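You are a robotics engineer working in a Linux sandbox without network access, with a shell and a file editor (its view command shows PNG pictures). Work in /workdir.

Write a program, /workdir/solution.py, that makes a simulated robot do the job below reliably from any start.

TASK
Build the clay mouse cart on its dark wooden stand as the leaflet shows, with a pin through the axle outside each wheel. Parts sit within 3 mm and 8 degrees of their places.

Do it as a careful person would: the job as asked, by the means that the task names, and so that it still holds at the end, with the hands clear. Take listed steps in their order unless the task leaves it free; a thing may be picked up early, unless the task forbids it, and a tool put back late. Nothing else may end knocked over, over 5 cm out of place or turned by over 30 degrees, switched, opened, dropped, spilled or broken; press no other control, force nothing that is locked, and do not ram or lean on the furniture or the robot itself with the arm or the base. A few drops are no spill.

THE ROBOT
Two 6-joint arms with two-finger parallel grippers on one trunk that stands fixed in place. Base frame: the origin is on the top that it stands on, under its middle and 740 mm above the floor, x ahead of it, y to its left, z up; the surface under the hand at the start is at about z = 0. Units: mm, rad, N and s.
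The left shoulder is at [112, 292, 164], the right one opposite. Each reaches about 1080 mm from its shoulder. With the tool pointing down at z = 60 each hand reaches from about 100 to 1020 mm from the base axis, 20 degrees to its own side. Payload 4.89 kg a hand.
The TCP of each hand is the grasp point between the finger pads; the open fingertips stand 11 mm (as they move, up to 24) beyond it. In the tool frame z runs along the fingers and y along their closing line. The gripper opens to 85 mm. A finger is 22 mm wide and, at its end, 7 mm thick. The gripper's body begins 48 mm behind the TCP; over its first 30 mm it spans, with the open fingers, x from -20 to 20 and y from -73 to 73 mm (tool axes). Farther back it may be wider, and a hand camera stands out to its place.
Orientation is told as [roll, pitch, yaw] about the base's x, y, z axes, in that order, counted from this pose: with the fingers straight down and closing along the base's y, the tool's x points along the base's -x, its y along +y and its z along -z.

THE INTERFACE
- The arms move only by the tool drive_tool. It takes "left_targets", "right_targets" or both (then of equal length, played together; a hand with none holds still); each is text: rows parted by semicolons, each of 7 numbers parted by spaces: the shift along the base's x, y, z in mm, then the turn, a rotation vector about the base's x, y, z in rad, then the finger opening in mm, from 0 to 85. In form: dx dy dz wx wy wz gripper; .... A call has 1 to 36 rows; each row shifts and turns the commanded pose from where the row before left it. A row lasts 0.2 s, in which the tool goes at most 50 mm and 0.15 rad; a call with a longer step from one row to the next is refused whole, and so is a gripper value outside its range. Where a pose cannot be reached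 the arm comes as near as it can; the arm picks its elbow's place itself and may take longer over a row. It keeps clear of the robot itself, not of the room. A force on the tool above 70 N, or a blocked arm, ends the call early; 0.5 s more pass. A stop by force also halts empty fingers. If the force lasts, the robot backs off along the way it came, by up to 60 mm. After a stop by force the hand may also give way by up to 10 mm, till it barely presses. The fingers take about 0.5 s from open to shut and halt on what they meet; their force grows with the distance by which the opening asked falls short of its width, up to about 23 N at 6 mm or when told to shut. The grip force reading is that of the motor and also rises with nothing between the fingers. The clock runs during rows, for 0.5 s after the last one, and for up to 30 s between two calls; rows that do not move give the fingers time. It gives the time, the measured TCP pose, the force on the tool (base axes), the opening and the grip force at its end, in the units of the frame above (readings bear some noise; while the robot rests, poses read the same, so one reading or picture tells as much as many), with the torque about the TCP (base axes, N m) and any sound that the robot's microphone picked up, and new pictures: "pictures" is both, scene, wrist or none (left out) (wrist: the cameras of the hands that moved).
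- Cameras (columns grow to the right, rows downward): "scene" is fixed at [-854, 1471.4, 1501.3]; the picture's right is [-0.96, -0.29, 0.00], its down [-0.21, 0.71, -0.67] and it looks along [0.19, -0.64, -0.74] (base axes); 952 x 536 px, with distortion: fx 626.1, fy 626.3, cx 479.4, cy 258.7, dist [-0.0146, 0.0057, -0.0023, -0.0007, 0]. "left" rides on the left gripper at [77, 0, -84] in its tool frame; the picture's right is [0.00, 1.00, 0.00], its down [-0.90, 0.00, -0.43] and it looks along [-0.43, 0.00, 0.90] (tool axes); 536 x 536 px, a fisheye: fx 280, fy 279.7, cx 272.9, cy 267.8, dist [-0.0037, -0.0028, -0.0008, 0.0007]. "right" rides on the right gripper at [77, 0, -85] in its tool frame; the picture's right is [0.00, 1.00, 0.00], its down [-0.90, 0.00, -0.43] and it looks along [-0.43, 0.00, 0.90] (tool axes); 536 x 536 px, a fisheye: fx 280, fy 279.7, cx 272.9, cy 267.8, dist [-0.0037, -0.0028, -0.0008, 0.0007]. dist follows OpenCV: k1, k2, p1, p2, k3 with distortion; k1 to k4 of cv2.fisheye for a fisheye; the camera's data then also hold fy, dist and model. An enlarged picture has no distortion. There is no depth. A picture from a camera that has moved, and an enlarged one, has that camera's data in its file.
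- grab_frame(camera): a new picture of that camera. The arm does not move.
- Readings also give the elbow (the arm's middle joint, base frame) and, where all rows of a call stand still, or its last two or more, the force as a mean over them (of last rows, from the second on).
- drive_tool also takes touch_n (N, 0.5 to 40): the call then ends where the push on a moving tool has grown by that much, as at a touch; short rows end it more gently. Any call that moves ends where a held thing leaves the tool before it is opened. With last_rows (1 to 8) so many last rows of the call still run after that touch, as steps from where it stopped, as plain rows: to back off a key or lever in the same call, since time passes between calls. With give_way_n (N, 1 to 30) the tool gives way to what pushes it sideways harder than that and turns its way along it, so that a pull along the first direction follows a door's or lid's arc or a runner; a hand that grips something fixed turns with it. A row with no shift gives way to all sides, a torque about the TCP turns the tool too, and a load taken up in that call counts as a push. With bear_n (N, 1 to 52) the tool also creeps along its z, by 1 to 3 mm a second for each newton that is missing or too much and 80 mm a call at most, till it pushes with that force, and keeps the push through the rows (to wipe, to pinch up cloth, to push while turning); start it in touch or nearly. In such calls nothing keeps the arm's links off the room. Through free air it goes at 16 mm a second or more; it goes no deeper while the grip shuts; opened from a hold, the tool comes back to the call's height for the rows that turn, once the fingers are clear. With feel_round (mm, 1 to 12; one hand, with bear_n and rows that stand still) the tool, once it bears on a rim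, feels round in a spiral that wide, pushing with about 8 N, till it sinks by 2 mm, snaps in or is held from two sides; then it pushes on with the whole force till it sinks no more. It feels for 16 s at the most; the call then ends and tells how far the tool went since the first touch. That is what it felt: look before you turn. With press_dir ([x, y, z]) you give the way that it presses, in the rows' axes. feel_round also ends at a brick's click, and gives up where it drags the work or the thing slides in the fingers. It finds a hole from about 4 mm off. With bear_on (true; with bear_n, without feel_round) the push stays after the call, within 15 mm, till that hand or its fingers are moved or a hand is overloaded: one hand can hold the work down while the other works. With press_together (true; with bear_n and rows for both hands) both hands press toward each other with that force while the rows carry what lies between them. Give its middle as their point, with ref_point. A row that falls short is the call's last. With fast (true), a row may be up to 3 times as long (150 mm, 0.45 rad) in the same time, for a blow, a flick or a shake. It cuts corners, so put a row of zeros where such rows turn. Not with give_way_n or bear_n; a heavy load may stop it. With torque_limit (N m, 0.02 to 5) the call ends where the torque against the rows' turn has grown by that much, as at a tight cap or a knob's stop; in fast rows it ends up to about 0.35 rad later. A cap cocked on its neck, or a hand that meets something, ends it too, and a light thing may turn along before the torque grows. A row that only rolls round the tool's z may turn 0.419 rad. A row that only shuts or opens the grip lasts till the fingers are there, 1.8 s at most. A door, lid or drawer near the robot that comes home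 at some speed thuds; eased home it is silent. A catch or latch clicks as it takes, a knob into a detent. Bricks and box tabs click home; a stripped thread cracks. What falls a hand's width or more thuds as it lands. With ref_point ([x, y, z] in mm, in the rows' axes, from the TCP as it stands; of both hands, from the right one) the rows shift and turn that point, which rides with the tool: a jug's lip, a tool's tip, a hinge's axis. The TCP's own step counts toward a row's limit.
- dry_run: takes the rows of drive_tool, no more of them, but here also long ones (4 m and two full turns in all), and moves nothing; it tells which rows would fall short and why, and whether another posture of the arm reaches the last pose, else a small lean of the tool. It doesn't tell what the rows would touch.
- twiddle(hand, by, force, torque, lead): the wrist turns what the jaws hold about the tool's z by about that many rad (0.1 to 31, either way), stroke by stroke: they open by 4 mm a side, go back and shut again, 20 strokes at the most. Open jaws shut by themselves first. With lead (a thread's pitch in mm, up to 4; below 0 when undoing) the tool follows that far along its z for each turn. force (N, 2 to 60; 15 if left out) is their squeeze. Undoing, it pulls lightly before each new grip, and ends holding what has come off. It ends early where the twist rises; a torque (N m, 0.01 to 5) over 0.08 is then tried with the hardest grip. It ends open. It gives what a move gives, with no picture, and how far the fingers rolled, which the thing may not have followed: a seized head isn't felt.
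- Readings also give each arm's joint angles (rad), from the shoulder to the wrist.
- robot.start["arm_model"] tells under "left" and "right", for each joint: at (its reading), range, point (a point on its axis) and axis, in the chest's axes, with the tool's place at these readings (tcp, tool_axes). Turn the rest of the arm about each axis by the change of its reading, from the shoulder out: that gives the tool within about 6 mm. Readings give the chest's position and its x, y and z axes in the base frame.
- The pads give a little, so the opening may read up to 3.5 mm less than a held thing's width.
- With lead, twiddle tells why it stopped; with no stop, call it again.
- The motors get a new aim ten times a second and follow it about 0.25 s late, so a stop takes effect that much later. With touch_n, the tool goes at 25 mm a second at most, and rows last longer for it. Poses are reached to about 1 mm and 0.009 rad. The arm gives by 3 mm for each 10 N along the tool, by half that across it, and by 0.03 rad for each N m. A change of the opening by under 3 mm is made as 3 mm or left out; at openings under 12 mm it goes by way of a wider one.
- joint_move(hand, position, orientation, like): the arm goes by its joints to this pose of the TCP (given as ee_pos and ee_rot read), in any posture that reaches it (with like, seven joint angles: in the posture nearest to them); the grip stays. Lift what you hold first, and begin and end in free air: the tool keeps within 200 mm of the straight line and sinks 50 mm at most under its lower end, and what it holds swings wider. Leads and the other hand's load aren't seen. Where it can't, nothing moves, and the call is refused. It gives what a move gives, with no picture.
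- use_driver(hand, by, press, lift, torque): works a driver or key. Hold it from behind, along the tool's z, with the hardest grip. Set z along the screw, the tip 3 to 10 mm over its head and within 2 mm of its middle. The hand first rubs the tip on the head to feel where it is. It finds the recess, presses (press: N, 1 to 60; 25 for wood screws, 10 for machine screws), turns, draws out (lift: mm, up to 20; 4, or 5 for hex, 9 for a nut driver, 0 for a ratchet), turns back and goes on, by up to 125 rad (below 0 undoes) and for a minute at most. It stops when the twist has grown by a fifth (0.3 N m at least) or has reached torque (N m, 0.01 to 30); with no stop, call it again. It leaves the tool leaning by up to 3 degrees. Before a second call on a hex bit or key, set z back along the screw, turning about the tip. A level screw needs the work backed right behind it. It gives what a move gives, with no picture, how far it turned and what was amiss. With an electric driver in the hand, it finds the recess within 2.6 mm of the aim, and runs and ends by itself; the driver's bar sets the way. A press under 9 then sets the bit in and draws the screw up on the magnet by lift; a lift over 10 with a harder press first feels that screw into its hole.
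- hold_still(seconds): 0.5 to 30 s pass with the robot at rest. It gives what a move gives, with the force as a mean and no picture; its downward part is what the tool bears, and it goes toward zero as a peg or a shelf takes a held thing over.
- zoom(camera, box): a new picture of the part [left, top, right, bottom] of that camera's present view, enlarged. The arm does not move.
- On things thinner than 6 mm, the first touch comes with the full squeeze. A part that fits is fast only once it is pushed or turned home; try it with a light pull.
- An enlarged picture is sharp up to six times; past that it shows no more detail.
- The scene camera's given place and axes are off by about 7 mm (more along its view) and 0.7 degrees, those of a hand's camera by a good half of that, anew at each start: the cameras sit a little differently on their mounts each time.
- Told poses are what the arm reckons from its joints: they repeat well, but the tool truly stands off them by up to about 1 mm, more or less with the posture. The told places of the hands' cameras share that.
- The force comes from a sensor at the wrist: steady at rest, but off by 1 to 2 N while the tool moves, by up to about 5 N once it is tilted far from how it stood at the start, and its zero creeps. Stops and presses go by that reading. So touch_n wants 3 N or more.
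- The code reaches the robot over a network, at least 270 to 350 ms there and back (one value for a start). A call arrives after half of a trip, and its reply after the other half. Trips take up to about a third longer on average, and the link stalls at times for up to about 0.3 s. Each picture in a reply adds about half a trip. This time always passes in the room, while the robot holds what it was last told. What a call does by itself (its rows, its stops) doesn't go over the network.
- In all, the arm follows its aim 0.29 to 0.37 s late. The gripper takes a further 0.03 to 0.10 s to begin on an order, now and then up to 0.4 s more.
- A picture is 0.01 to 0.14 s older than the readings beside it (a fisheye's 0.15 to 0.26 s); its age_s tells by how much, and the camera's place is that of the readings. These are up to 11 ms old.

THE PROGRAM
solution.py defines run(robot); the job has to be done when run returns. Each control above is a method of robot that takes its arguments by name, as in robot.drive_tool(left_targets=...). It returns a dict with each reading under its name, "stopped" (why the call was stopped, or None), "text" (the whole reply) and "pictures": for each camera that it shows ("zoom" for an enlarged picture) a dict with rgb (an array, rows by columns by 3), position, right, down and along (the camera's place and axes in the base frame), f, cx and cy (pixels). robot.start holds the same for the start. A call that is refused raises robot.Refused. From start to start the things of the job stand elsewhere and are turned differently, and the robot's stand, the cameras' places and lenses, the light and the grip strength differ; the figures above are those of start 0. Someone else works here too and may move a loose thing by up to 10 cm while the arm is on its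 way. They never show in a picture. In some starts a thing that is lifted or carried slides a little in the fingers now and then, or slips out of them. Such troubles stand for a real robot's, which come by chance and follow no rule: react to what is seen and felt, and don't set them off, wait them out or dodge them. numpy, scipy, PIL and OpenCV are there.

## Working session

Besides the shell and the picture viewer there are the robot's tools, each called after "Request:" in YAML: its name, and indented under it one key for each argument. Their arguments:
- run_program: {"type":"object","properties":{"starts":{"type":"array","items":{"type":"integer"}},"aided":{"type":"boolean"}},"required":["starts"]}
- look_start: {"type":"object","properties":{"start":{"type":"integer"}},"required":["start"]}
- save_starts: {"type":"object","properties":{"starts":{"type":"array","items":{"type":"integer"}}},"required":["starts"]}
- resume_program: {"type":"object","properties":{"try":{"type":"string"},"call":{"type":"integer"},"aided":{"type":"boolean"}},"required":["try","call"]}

Start 0 reads:
time: 0.0
left_ee_pos: [573.8, 486.2, 322.2]
left_ee_rot: [0.001, 0.0, -0.004]
left_wrist_force: [0.0, 0.0, 0.0]
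left_torque: [0.0, 0.0, 0.0]
left_width: 85.1
left_gripper_force: 0.0
left_joint angles: [-0.389, 0.021, 0.0, 1.613, 1.635, 1.573, -0.393]
left_elbow: [71.0, 416.8, 589.2]
right_ee_pos: [474.5, 15.9, 282.3]
right_ee_rot: [0.0, 0.0, 0.0]
right_wrist_force: [0.0, 0.0, 0.0]
right_torque: [0.0, 0.0, 0.0]
right_width: 85.1
right_gripper_force: 0.2
right_joint angles: [0.586, 0.232, 0.0, 1.473, 1.707, 1.571, 0.586]
right_elbow: [138.0, -360.1, 578.0]
chest position: [-0.1, 0.0, 164.1]
chest axes: [[1.0, 0.0, 0.0], [0.0, 1.0, 0.0], [0.0, 0.0, 1.0]]
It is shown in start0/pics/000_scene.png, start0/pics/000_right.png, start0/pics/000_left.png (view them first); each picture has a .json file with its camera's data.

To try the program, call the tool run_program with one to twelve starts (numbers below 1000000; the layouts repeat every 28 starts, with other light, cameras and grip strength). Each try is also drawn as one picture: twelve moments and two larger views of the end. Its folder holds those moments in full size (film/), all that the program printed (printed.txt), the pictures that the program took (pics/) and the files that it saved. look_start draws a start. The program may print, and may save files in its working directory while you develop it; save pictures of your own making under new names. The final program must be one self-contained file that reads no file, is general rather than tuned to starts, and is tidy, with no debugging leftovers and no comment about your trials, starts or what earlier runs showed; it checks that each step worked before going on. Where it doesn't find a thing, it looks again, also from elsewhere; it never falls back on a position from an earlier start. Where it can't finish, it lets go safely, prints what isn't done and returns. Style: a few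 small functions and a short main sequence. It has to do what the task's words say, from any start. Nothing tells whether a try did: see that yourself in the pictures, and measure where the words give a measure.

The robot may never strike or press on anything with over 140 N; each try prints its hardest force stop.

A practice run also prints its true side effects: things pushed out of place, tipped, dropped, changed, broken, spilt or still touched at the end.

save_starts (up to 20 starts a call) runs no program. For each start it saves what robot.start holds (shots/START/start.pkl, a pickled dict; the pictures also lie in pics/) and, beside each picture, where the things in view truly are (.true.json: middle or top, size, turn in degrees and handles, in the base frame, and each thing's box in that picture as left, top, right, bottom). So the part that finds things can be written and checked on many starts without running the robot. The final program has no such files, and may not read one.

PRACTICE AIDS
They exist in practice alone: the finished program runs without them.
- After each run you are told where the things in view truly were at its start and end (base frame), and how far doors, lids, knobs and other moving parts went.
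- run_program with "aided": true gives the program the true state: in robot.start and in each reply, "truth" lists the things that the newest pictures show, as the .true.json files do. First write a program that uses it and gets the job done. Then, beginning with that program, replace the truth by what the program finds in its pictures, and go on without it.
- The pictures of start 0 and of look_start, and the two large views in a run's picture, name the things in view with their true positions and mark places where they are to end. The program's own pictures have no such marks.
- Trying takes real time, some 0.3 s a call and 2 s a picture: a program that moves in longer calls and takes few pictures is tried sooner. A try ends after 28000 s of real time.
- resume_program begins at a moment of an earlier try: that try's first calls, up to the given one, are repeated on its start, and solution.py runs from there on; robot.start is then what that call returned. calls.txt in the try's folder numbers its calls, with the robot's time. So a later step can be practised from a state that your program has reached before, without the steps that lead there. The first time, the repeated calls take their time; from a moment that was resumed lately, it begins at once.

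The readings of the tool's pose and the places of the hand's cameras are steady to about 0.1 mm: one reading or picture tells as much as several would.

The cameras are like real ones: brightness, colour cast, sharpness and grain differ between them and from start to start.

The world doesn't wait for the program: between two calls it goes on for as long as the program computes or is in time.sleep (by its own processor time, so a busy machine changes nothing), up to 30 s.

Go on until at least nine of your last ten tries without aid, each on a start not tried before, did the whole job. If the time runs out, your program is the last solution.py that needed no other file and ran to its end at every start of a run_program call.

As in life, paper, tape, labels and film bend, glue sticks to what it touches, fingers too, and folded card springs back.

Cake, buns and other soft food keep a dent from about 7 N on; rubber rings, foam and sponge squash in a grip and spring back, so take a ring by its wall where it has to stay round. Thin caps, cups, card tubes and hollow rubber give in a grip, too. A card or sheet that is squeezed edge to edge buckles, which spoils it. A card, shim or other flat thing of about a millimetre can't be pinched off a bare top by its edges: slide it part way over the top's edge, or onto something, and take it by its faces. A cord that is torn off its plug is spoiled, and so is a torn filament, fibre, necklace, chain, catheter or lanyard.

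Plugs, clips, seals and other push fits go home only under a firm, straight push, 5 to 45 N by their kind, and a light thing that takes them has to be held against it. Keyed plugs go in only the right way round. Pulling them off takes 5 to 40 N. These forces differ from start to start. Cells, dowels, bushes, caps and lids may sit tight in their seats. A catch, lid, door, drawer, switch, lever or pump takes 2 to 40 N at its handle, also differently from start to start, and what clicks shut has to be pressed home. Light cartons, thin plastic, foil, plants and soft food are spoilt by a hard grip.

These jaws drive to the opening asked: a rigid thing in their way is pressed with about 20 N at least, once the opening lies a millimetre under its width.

```bash
cd /workdir; ls -laR . | head -50; for f in start0/pics/*.json; do echo $f; cat $f; echo; done; nproc; free -g; python3 -c "import cv2, scipy, numpy, sys; print(cv2.__version__, scipy.__version__, numpy.__version__, sys.version)"; pip list 2>/dev/null
```

```text
.:
total 16
drwxr-xr-x  4 agent agent 4096 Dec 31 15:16 .
drwxr-xr-x 22 root  root  4096 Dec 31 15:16 ..
drwxr-xr-x  2 agent agent 4096 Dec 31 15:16 pics
drwxr-xr-x  3 agent agent 4096 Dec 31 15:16 start0

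./pics:
total 8
drwxr-xr-x 2 agent agent 4096 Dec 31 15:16 .
drwxr-xr-x 4 agent agent 4096 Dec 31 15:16 ..

./start0:
total 12
drwxr-xr-x 3 agent agent 4096 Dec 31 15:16 .
drwxr-xr-x 4 agent agent 4096 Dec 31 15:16 ..
drwxr-xr-x 2 agent agent 4096 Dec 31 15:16 pics

./start0/pics:
total 1592
drwxr-xr-x 2 agent agent   4096 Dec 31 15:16 .
drwxr-xr-x 3 agent agent   4096 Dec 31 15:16 ..
-rw-r--r-- 1 agent agent    269 Jan  1  1970 000_left.json
-rw-r--r-- 1 agent agent 352792 Jan  1  1970 000_left.png
-rw-r--r-- 1 agent agent    268 Jan  1  1970 000_right.json
-rw-r--r-- 1 agent agent 436877 Jan  1  1970 000_right.png
-rw-r--r-- 1 agent agent    276 Jan  1  1970 000_scene.json
-rw-r--r-- 1 agent agent 813567 Jan  1  1970 000_scene.png
start0/pics/000_left.json
{"position": [497.4, 486.1, 406.2], "right": [0.004, 1.0, 0.0024], "down": [0.9021, -0.0046, 0.4315], "along": [0.4315, 0.0005, -0.9022], "f": 280.0, "cx": 272.9, "cy": 267.8, "fy": 279.7, "dist": [-0.0037, -0.0028, -0.0008, 0.0007], "model": "fisheye", "age_s": 0.195}
start0/pics/000_right.json
{"position": [397.1, 15.6, 366.1], "right": [0.0009, 1.0, 0.001], "down": [0.9023, -0.0012, 0.4312], "along": [0.4312, 0.0005, -0.9023], "f": 280.0, "cx": 272.9, "cy": 267.8, "fy": 279.7, "dist": [-0.0037, -0.0028, -0.0008, 0.0007], "model": "fisheye", "age_s": 0.203}
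start0/pics/000_scene.json
{"position": [-854.0, 1471.4, 1501.3], "right": [-0.9574, -0.2888, 0.0], "down": [-0.2149, 0.7123, -0.6682], "along": [0.193, -0.6397, -0.744], "f": 626.1, "cx": 479.4, "cy": 258.7, "fy": 626.3, "dist": [-0.0146, 0.0057, -0.0023, -0.0007, 0], "model": "radial", "age_s": 0.05}
2
               total        used        free      shared  buff/cache   available
Mem:               3           0           3           0           0           3
Swap:              0           0           0
4.12.0 1.16.1 2.3.5 3.13.15 (main, Aug  5 2026, 12:25:43) [GCC 15.3.0]
```

View /workdir/start0/pics/000_scene.png

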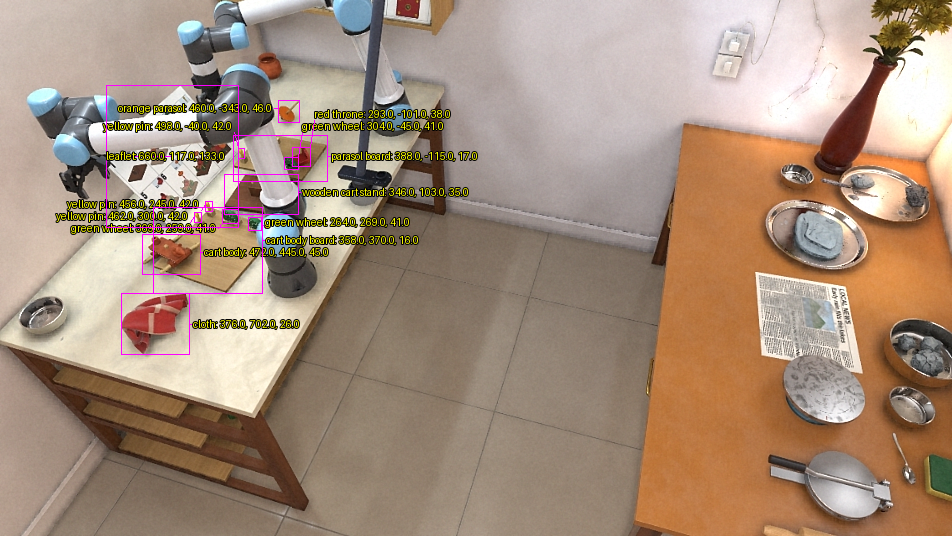

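View /workdir/start0/pics/000_right.png

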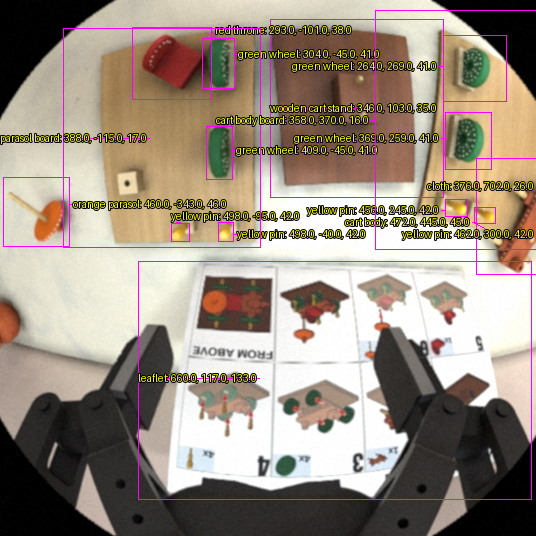

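View /workdir/start0/pics/000_left.png

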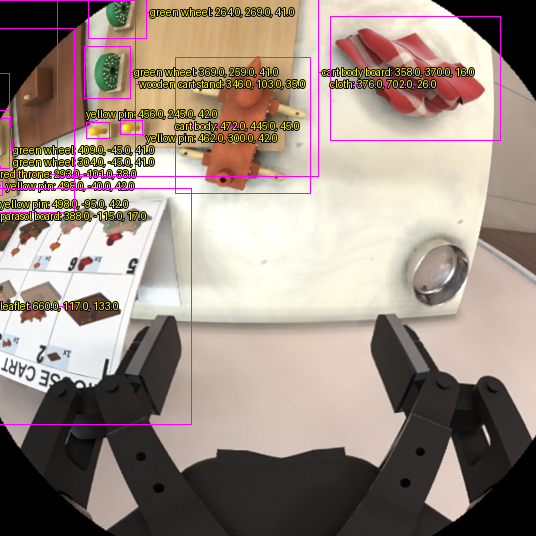

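Request:
save_starts:
  starts: [0,1,2,3,4,5,6,7,8,9,10,11,12,13]

```text
shots/0: start.pkl, pics/000_scene.true.json, pics/000_right.true.json, pics/000_left.true.json
shots/1: start.pkl, pics/000_scene.true.json, pics/000_right.true.json, pics/000_left.true.json
shots/2: start.pkl, pics/000_scene.true.json, pics/000_right.true.json, pics/000_left.true.json
shots/3: start.pkl, pics/000_scene.true.json, pics/000_right.true.json, pics/000_left.true.json
shots/4: start.pkl, pics/000_scene.true.json, pics/000_right.true.json, pics/000_left.true.json
shots/5: start.pkl, pics/000_scene.true.json, pics/000_right.true.json, pics/000_left.true.json
shots/6: start.pkl, pics/000_scene.true.json, pics/000_right.true.json, pics/000_left.true.json
shots/7: start.pkl, pics/000_scene.true.json, pics/000_right.true.json, pics/000_left.true.json
shots/8: start.pkl, pics/000_scene.true.json, pics/000_right.true.json, pics/000_left.true.json
shots/9: start.pkl, pics/000_scene.true.json, pics/000_right.true.json, pics/000_left.true.json
shots/10: start.pkl, pics/000_scene.true.json, pics/000_right.true.json, pics/000_left.true.json
shots/11: start.pkl, pics/000_scene.true.json, pics/000_right.true.json, pics/000_left.true.json
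shots/12: start.pkl, pics/000_scene.true.json, pics/000_right.true.json, pics/000_left.true.json
shots/13: start.pkl, pics/000_scene.true.json, pics/000_right.true.json, pics/000_left.true.json
```

Request:
look_start:
  start: 1

```text
time: 0.0
left_ee_pos: [435.6, 456.7, 325.6]
left_ee_rot: [0.002, 0.0, -0.002]
left_wrist_force: [0.0, 0.0, 0.0]
left_torque: [0.0, 0.0, 0.0]
left_width: 85.2
left_gripper_force: 0.0
left_joint angles: [-0.459, -0.333, 0.0, 1.899, 1.566, 1.573, -0.459]
left_elbow: [-62.1, 352.0, 566.0]
right_ee_pos: [383.0, 64.2, 338.2]
right_ee_rot: [0.0, 0.0, 0.0]
right_wrist_force: [0.0, 0.0, 0.0]
right_torque: [0.0, 0.0, 0.0]
right_width: 85.2
right_gripper_force: 0.1
right_joint angles: [0.75, 0.176, 0.0, 1.4, 1.576, 1.571, 0.75]
right_elbow: [109.9, -364.0, 582.1]
chest position: [-0.2, -0.0, 164.0]
chest axes: [[1.0, 0.0, 0.0], [0.0, 1.0, 0.0], [0.0, 0.0, 1.0]]
pictures: runs/002_start1/pics/000_scene.png, runs/002_start1/pics/000_right.png, runs/002_start1/pics/000_left.png
```

```bash
cd /workdir; ls -R shots/0 runs; for f in shots/0/pics/*.true.json; do echo $f; cat $f; echo; done; python3 -c "
import pickle
d=pickle.load(open('shots/0/start.pkl','rb'))
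for k,v in d.items():
    if k=='pictures':
        for c,p in v.items(): print(c,{a:(b if a!='rgb' else b.shape) for a,b in p.items()})
    else: print(k,repr(v))
"; which gcc g++ cc; python3 -m pip list 2>/dev/null; ls /usr/local/lib/python3*/site-packages
```

```text
runs:
002_start1

runs/002_start1:
pics

runs/002_start1/pics:
000_left.json
000_left.png
000_right.json
000_right.png
000_scene.json
000_scene.png

shots/0:
pics
start.pkl

shots/0/pics:
000_left.json
000_left.png
000_left.true.json
000_right.json
000_right.png
000_right.true.json
000_scene.json
000_scene.png
000_scene.true.json
shots/0/pics/000_left.true.json
{"time_s": 0.0, "things": [{"name": "wooden cart stand", "centre": [346.0, 103.0, 35.0], "size": [170.0, 200.0, 69.0], "yaw": -85.0, "tilt": 0, "foot_top_z": [0.0, 70.0], "box": [-23, 0, 135, 174]}, {"name": "cart body", "centre": [472.0, 445.0, 45.0], "size": [154.0, 176.0, 71.0], "yaw": -107.0, "tilt": 7, "foot_top_z": [-2.0, 92.0], "box": [175, 57, 310, 193]}, {"name": "green wheel", "centre": [369.0, 259.0, 41.0], "size": [58.0, 58.0, 14.0], "yaw": 175.0, "tilt": 90, "foot_top_z": [11.0, 72.0], "box": [84, 46, 130, 98]}, {"name": "yellow pin", "centre": [462.0, 300.0, 42.0], "size": [13.0, 13.0, 56.0], "yaw": -95.0, "tilt": 0, "foot_top_z": [14.0, 70.0], "box": [120, 120, 142, 134]}, {"name": "green wheel", "centre": [409.0, -45.0, 41.0], "size": [58.0, 58.0, 14.0], "yaw": -180.0, "tilt": 90, "foot_top_z": [11.0, 72.0], "box": [-28, 118, 9, 168]}, {"name": "yellow pin", "centre": [498.0, -40.0, 42.0], "size": [13.0, 13.0, 56.0], "yaw": -90.0, "tilt": 0, "foot_top_z": [14.0, 70.0], "box": [-16, 181, 2, 195]}, {"name": "green wheel", "centre": [264.0, 269.0, 41.0], "size": [58.0, 58.0, 14.0], "yaw": 175.0, "tilt": 90, "foot_top_z": [11.0, 72.0],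 "box": [88, -17, 146, 38]}, {"name": "yellow pin", "centre": [456.0, 245.0, 42.0], "size": [13.0, 13.0, 56.0], "yaw": -95.0, "tilt": 0, "foot_top_z": [14.0, 70.0], "box": [86, 122, 109, 138]}, {"name": "green wheel", "centre": [304.0, -45.0, 41.0], "size": [58.0, 58.0, 14.0], "yaw": -180.0, "tilt": 90, "foot_top_z": [11.0, 72.0], "box": [-14, 73, 9, 110]}, {"name": "yellow pin", "centre": [498.0, -95.0, 42.0], "size": [13.0, 13.0, 56.0], "yaw": -90.0, "tilt": 0, "foot_top_z": [14.0, 70.0], "box": [-28, 187, -13, 199]}, {"name": "red throne", "centre": [293.0, -101.0, 38.0], "size": [50.0, 50.0, 52.0], "yaw": 144.0, "tilt": 0, "foot_top_z": [12.0, 64.0], "box": [-15, 106, -11, 112]}, {"name": "orange parasol", "centre": [460.0, -343.0, 46.0], "size": [72.0, 72.0, 124.0], "yaw": -89.0, "tilt": 135, "foot_top_z": [-29.0, 121.0]}, {"name": "leaflet", "centre": [660.0, 117.0, 133.0], "size": [420.0, 193.0, 265.0], "yaw": -92.0, "tilt": 0, "foot_top_z": [0.0, 265.0], "box": [-40, 188, 191, 424]}, {"name": "parasol board", "centre": [388.0, -115.0, 17.0], "size": [210.0, 280.0, 34.0], "yaw": -90.0, "tilt": 0, "foot_top_z": [0.0, 34.0], "box": [-39, 28, 74, 212]}, {"name": "cart body board", "centre": [358.0, 370.0, 16.0], "size": [290.0, 280.0, 32.0], "yaw": -95.0, "tilt": 0, "foot_top_z": [0.0, 32.0], "box": [57, -32, 318, 176]}, {"name": "cloth", "centre": [376.0, 702.0, 26.0], "corners": [[321.0, 599.0, 1.0], [340.0, 572.0, 15.0], [438.0, 711.0, 33.0], [333.0, 795.0, 10.0]], "top_z": 83.0, "own_corners": [[373.0, 703.0, 1.0], [333.0, 795.0, 10.0], [325.0, 652.0, 16.0], [321.0, 599.0, 1.0]], "lies_open": 0.2, "box": [330, 16, 500, 140]}]}
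shots/0/pics/000_right.true.json
{"time_s": 0.0, "things": [{"name": "wooden cart stand", "centre": [346.0, 103.0, 35.0], "size": [170.0, 200.0, 69.0], "yaw": -85.0, "tilt": 0, "foot_top_z": [0.0, 70.0], "box": [270, 19, 443, 197]}, {"name": "cart body", "centre": [472.0, 445.0, 45.0], "size": [154.0, 176.0, 71.0], "yaw": -107.0, "tilt": 7, "foot_top_z": [-2.0, 92.0], "box": [476, 158, 571, 274]}, {"name": "green wheel", "centre": [369.0, 259.0, 41.0], "size": [58.0, 58.0, 14.0], "yaw": 175.0, "tilt": 90, "foot_top_z": [11.0, 72.0], "box": [445, 112, 491, 169]}, {"name": "yellow pin", "centre": [462.0, 300.0, 42.0], "size": [13.0, 13.0, 56.0], "yaw": -95.0, "tilt": 0, "foot_top_z": [14.0, 70.0], "box": [474, 207, 495, 223]}, {"name": "green wheel", "centre": [409.0, -45.0, 41.0], "size": [58.0, 58.0, 14.0], "yaw": -180.0, "tilt": 90, "foot_top_z": [11.0, 72.0], "box": [206, 126, 232, 179]}, {"name": "yellow pin", "centre": [498.0, -40.0, 42.0], "size": [13.0, 13.0, 56.0], "yaw": -90.0, "tilt": 0, "foot_top_z": [14.0, 70.0], "box": [218, 222, 233, 241]}, {"name": "green wheel", "centre": [264.0, 269.0, 41.0], "size": [58.0, 58.0, 14.0], "yaw": 175.0, "tilt": 90, "foot_top_z": [11.0, 72.0], "box": [443, 35, 506, 101]}, {"name": "yellow pin", "centre": [456.0, 245.0, 42.0], "size": [13.0, 13.0, 56.0], "yaw": -95.0, "tilt": 0, "foot_top_z": [14.0, 70.0], "box": [445, 199, 467, 216]}, {"name": "green wheel", "centre": [304.0, -45.0, 41.0], "size": [58.0, 58.0, 14.0], "yaw": -180.0, "tilt": 90, "foot_top_z": [11.0, 72.0], "box": [202, 38, 234, 88]}, {"name": "yellow pin", "centre": [498.0, -95.0, 42.0], "size": [13.0, 13.0, 56.0], "yaw": -90.0, "tilt": 0, "foot_top_z": [14.0, 70.0], "box": [171, 223, 189, 241]}, {"name": "red throne", "centre": [293.0, -101.0, 38.0], "size": [50.0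, 50.0, 52.0], "yaw": 144.0, "tilt": 0, "foot_top_z": [12.0, 64.0], "box": [132, 27, 211, 99]}, {"name": "orange parasol", "centre": [460.0, -343.0, 46.0], "size": [72.0, 72.0, 124.0], "yaw": -89.0, "tilt": 135, "foot_top_z": [-29.0, 121.0], "box": [3, 177, 69, 246]}, {"name": "leaflet", "centre": [660.0, 117.0, 133.0], "size": [420.0, 193.0, 265.0], "yaw": -92.0, "tilt": 0, "foot_top_z": [0.0, 265.0], "box": [138, 261, 531, 499]}, {"name": "parasol board", "centre": [388.0, -115.0, 17.0], "size": [210.0, 280.0, 34.0], "yaw": -90.0, "tilt": 0, "foot_top_z": [0.0, 34.0], "box": [63, 28, 260, 247]}, {"name": "cart body board", "centre": [358.0, 370.0, 16.0], "size": [290.0, 280.0, 32.0], "yaw": -95.0, "tilt": 0, "foot_top_z": [0.0, 32.0], "box": [375, 10, 587, 249]}, {"name": "cloth", "centre": [376.0, 702.0, 26.0], "corners": [[321.0, 599.0, 1.0], [340.0, 572.0, 15.0], [438.0, 711.0, 33.0], [333.0, 795.0, 10.0]], "top_z": 83.0, "own_corners": [[373.0, 703.0, 1.0], [333.0, 795.0, 10.0], [325.0, 652.0, 16.0], [321.0, 599.0, 1.0]], "lies_open": 0.2, "box": [562, 150, 585, 222]}]}
shots/0/pics/000_scene.true.json
{"time_s": 0.0, "things": [{"name": "wooden cart stand", "centre": [346.0, 103.0, 35.0], "size": [170.0, 200.0, 69.0], "yaw": -85.0, "tilt": 0, "foot_top_z": [0.0, 70.0], "box": [224, 174, 298, 214]}, {"name": "cart body", "centre": [472.0, 445.0, 45.0], "size": [154.0, 176.0, 71.0], "yaw": -107.0, "tilt": 7, "foot_top_z": [-2.0, 92.0], "box": [142, 234, 200, 274]}, {"name": "green wheel", "centre": [369.0, 259.0, 41.0], "size": [58.0, 58.0, 14.0], "yaw": 175.0, "tilt": 90, "foot_top_z": [11.0, 72.0], "box": [222, 209, 238, 223]}, {"name": "yellow pin", "centre": [462.0, 300.0, 42.0], "size": [13.0, 13.0, 56.0], "yaw": -95.0, "tilt": 0, "foot_top_z": [14.0, 70.0], "box":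 [194, 212, 201, 222]}, {"name": "green wheel", "centre": [409.0, -45.0, 41.0], "size": [58.0, 58.0, 14.0], "yaw": -180.0, "tilt": 90, "foot_top_z": [11.0, 72.0]}, {"name": "yellow pin", "centre": [498.0, -40.0, 42.0], "size": [13.0, 13.0, 56.0], "yaw": -90.0, "tilt": 0, "foot_top_z": [14.0, 70.0], "box": [238, 148, 244, 158]}, {"name": "green wheel", "centre": [264.0, 269.0, 41.0], "size": [58.0, 58.0, 14.0], "yaw": 175.0, "tilt": 90, "foot_top_z": [11.0, 72.0], "box": [248, 217, 261, 230]}, {"name": "yellow pin", "centre": [456.0, 245.0, 42.0], "size": [13.0, 13.0, 56.0], "yaw": -95.0, "tilt": 0, "foot_top_z": [14.0, 70.0], "box": [205, 201, 212, 211]}, {"name": "green wheel", "centre": [304.0, -45.0, 41.0], "size": [58.0, 58.0, 14.0], "yaw": -180.0, "tilt": 90, "foot_top_z": [11.0, 72.0], "box": [284, 157, 298, 169]}, {"name": "yellow pin", "centre": [498.0, -95.0, 42.0], "size": [13.0, 13.0, 56.0], "yaw": -90.0, "tilt": 0, "foot_top_z": [14.0, 70.0]}, {"name": "red throne", "centre": [293.0, -101.0, 38.0], "size": [50.0, 50.0, 52.0], "yaw": 144.0, "tilt": 0, "foot_top_z": [12.0, 64.0], "box": [292, 147, 310, 166]}, {"name": "orange parasol", "centre": [460.0, -343.0, 46.0], "size": [72.0, 72.0, 124.0], "yaw": -89.0, "tilt": 135, "foot_top_z": [-29.0, 121.0], "box": [278, 100, 299, 122]}, {"name": "leaflet", "centre": [660.0, 117.0, 133.0], "size": [420.0, 193.0, 265.0], "yaw": -92.0, "tilt": 0, "foot_top_z": [0.0, 265.0], "box": [106, 85, 238, 227]}, {"name": "parasol board", "centre": [388.0, -115.0, 17.0], "size": [210.0, 280.0, 34.0], "yaw": -90.0, "tilt": 0, "foot_top_z": [0.0, 34.0], "box": [233, 135, 327, 181]}, {"name": "cart body board", "centre": [358.0, 370.0, 16.0], "size": [290.0, 280.0, 32.0], "yaw": -95.0, "tilt": 0, "foot_top_z": [0.0, 32.0], "box": [153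, 207, 262, 293]}, {"name": "cloth", "centre": [376.0, 702.0, 26.0], "corners": [[321.0, 599.0, 1.0], [340.0, 572.0, 15.0], [438.0, 711.0, 33.0], [333.0, 795.0, 10.0]], "top_z": 83.0, "own_corners": [[373.0, 703.0, 1.0], [333.0, 795.0, 10.0], [325.0, 652.0, 16.0], [321.0, 599.0, 1.0]], "lies_open": 0.2, "box": [121, 293, 189, 354]}]}
stopped None
text 'time: 0.0\nleft_ee_pos: [573.8, 486.2, 322.2]\nleft_ee_rot: [0.001, 0.0, -0.004]\nleft_wrist_force: [0.0, 0.0, 0.0]\nleft_torque: [0.0, 0.0, 0.0]\nleft_width: 85.1\nleft_gripper_force: 0.0\nleft_joint angles: [-0.389, 0.021, 0.0, 1.613, 1.635, 1.573, -0.393]\nleft_elbow: [71.0, 416.8, 589.2]\nright_ee_pos: [474.5, 15.9, 282.3]\nright_ee_rot: [0.0, 0.0, 0.0]\nright_wrist_force: [0.0, 0.0, 0.0]\nright_torque: [0.0, 0.0, 0.0]\nright_width: 85.1\nright_gripper_force: 0.2\nright_joint angles: [0.586, 0.232, 0.0, 1.473, 1.707, 1.571, 0.586]\nright_elbow: [138.0, -360.1, 578.0]\nchest position: [-0.1, 0.0, 164.1]\nchest axes: [[1.0, 0.0, 0.0], [0.0, 1.0, 0.0], [0.0, 0.0, 1.0]]'
time 0.0
left_ee_pos [573.8, 486.2, 322.2]
left_ee_rot [0.001, 0.0, -0.004]
left_wrist_force [0.0, 0.0, 0.0]
left_torque [0.0, 0.0, 0.0]
left_width 85.1
left_gripper_force 0.0
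left_joint angles [-0.389, 0.021, 0.0, 1.613, 1.635, 1.573, -0.393]
left_elbow [71.0, 416.8, 589.2]
right_ee_pos [474.5, 15.9, 282.3]
right_ee_rot [0.0, 0.0, 0.0]
right_wrist_force [0.0, 0.0, 0.0]
right_torque [0.0, 0.0, 0.0]
right_width 85.1
right_gripper_force 0.2
right_joint angles [0.586, 0.232, 0.0, 1.473, 1.707, 1.571, 0.586]
right_elbow [138.0, -360.1, 578.0]
chest position [-0.1, 0.0, 164.1]
chest axes [[1.0, 0.0, 0.0], [0.0, 1.0, 0.0], [0.0, 0.0, 1.0]]
scene {'position': array([-854. , 1471.4, 1501.3]), 'right': array([-0.9574, -0.2888,  0.    ]), 'down': array([-0.2149,  0.7123, -0.6682]), 'along': array([ 0.193 , -0.6397, -0.744 ]), 'f': 626.1, 'cx': 479.4, 'cy': 258.7, 'fy': 626.3, 'dist': array([-0.0146,  0.0057, -0.0023, -0.0007,  0.    ]), 'model': 'radial', 'age_s': 0.05, 'rgb': (536, 952, 3)}
right {'position': array([397.1,  15.6, 366.1]), 'right': array([9.e-04, 1.e+00, 1.e-03]), 'down': array([ 0.9023, -0.0012,  0.4312]), 'along': array([ 4.312e-01,  5.000e-04, -9.023e-01]), 'f': 280.0, 'cx': 272.9, 'cy': 267.8, 'fy': 279.7, 'dist': array([-0.0037, -0.0028, -0.0008,  0.0007]), 'model': 'fisheye', 'age_s': 0.203, 'rgb': (536, 536, 3)}
left {'position': array([497.4, 486.1, 406.2]), 'right': array([0.004 , 1.    , 0.0024]), 'down': array([ 0.9021, -0.0046,  0.4315]), 'along': array([ 4.315e-01,  5.000e-04, -9.022e-01]), 'f': 280.0, 'cx': 272.9, 'cy': 267.8, 'fy': 279.7, 'dist': array([-0.0037, -0.0028, -0.0008,  0.0007]), 'model': 'fisheye', 'age_s': 0.195, 'rgb': (536, 536, 3)}
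arm_model {'left': {'at': [-0.38903, 0.02147, 0.0, 1.61286, 1.63485, 1.57237, -0.392], 'range': [[-2.96706, 2.96706], [-1.65806, 1.95477], [0.0, 0.0], [0.03491, 2.86234], [-1.15192, 4.76475], [-2.96706, 2.96706], [-3.05433, 3.05433]], 'point': [[60.0, 420.0, 0.0], [112.3, 292.3, 0.0], [112.3, 292.3, 0.0], [71.1, 417.0, 424.9], [433.0, 565.4, 400.1], [481.2, 447.9, 400.1], [573.7, 486.0, 300.1]], 'axis': [[0.0, 0.0, -1.0], [-0.3793, 0.9253, 0.0], [0.0, 0.0, 0.0], [-0.3793, 0.9253, 0.0], [0.3793, -0.9253, 0.0], [0.9253, 0.3793, 0.0006], [0.0, -0.0017, 1.0]], 'slides': [False, False, False, False, False, False, False], 'tcp': [573.7, 486.2, 158.1], 'tool_axes': [[-1.0, 0.003, 0.0], [0.003, 1.0, 0.0017], [0.0, 0.0017, -1.0]]}, 'right': {'at': [0.58626, 0.23265, 0.0, 1.47358, 1.70606, 1.5708, 0.58608], 'range': [[-2.96706, 2.96706], [-1.65806, 1.95477], [0.0, 0.0], [0.03491, 2.86234], [-1.15192, 4.76475], [-2.96706, 2.96706], [-3.05433, 3.05433]], 'point': [[60.0, -420.0, 0.0], [-16.3, -305.0, 0.0], [-16.3, -305.0, 0.0], [137.8, -360.0, 413.6], [461.3, -145.1, 360.6], [391.0, -39.3, 360.6], [474.3, 16.0, 260.6]], 'axis': [[0.0, 0.0, 1.0], [-0.5532, 0.833, 0.0], [0.0, 0.0, 0.0], [-0.5532, 0.833, 0.0], [0.5532, -0.833, 0.0], [-0.833, -0.5532, 0.0002], [-0.0002, -0.0001, -1.0]], 'slides': [False, False, False, False, False, False, False], 'tcp': [474.3, 16.0, 118.6], 'tool_axes': [[-1.0, -0.0002, 0.0002], [-0.0002, 1.0, -0.0001], [-0.0002, -0.0001, -1.0]]}}which: no gcc in (/usr/local/sbin:/usr/local/bin:/usr/sbin:/usr/bin:/sbin:/bin)
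which: no g++ in (/usr/local/sbin:/usr/local/bin:/usr/sbin:/usr/bin:/sbin:/bin)
which: no cc in (/usr/local/sbin:/usr/local/bin:/usr/sbin:/usr/bin:/sbin:/bin)
```

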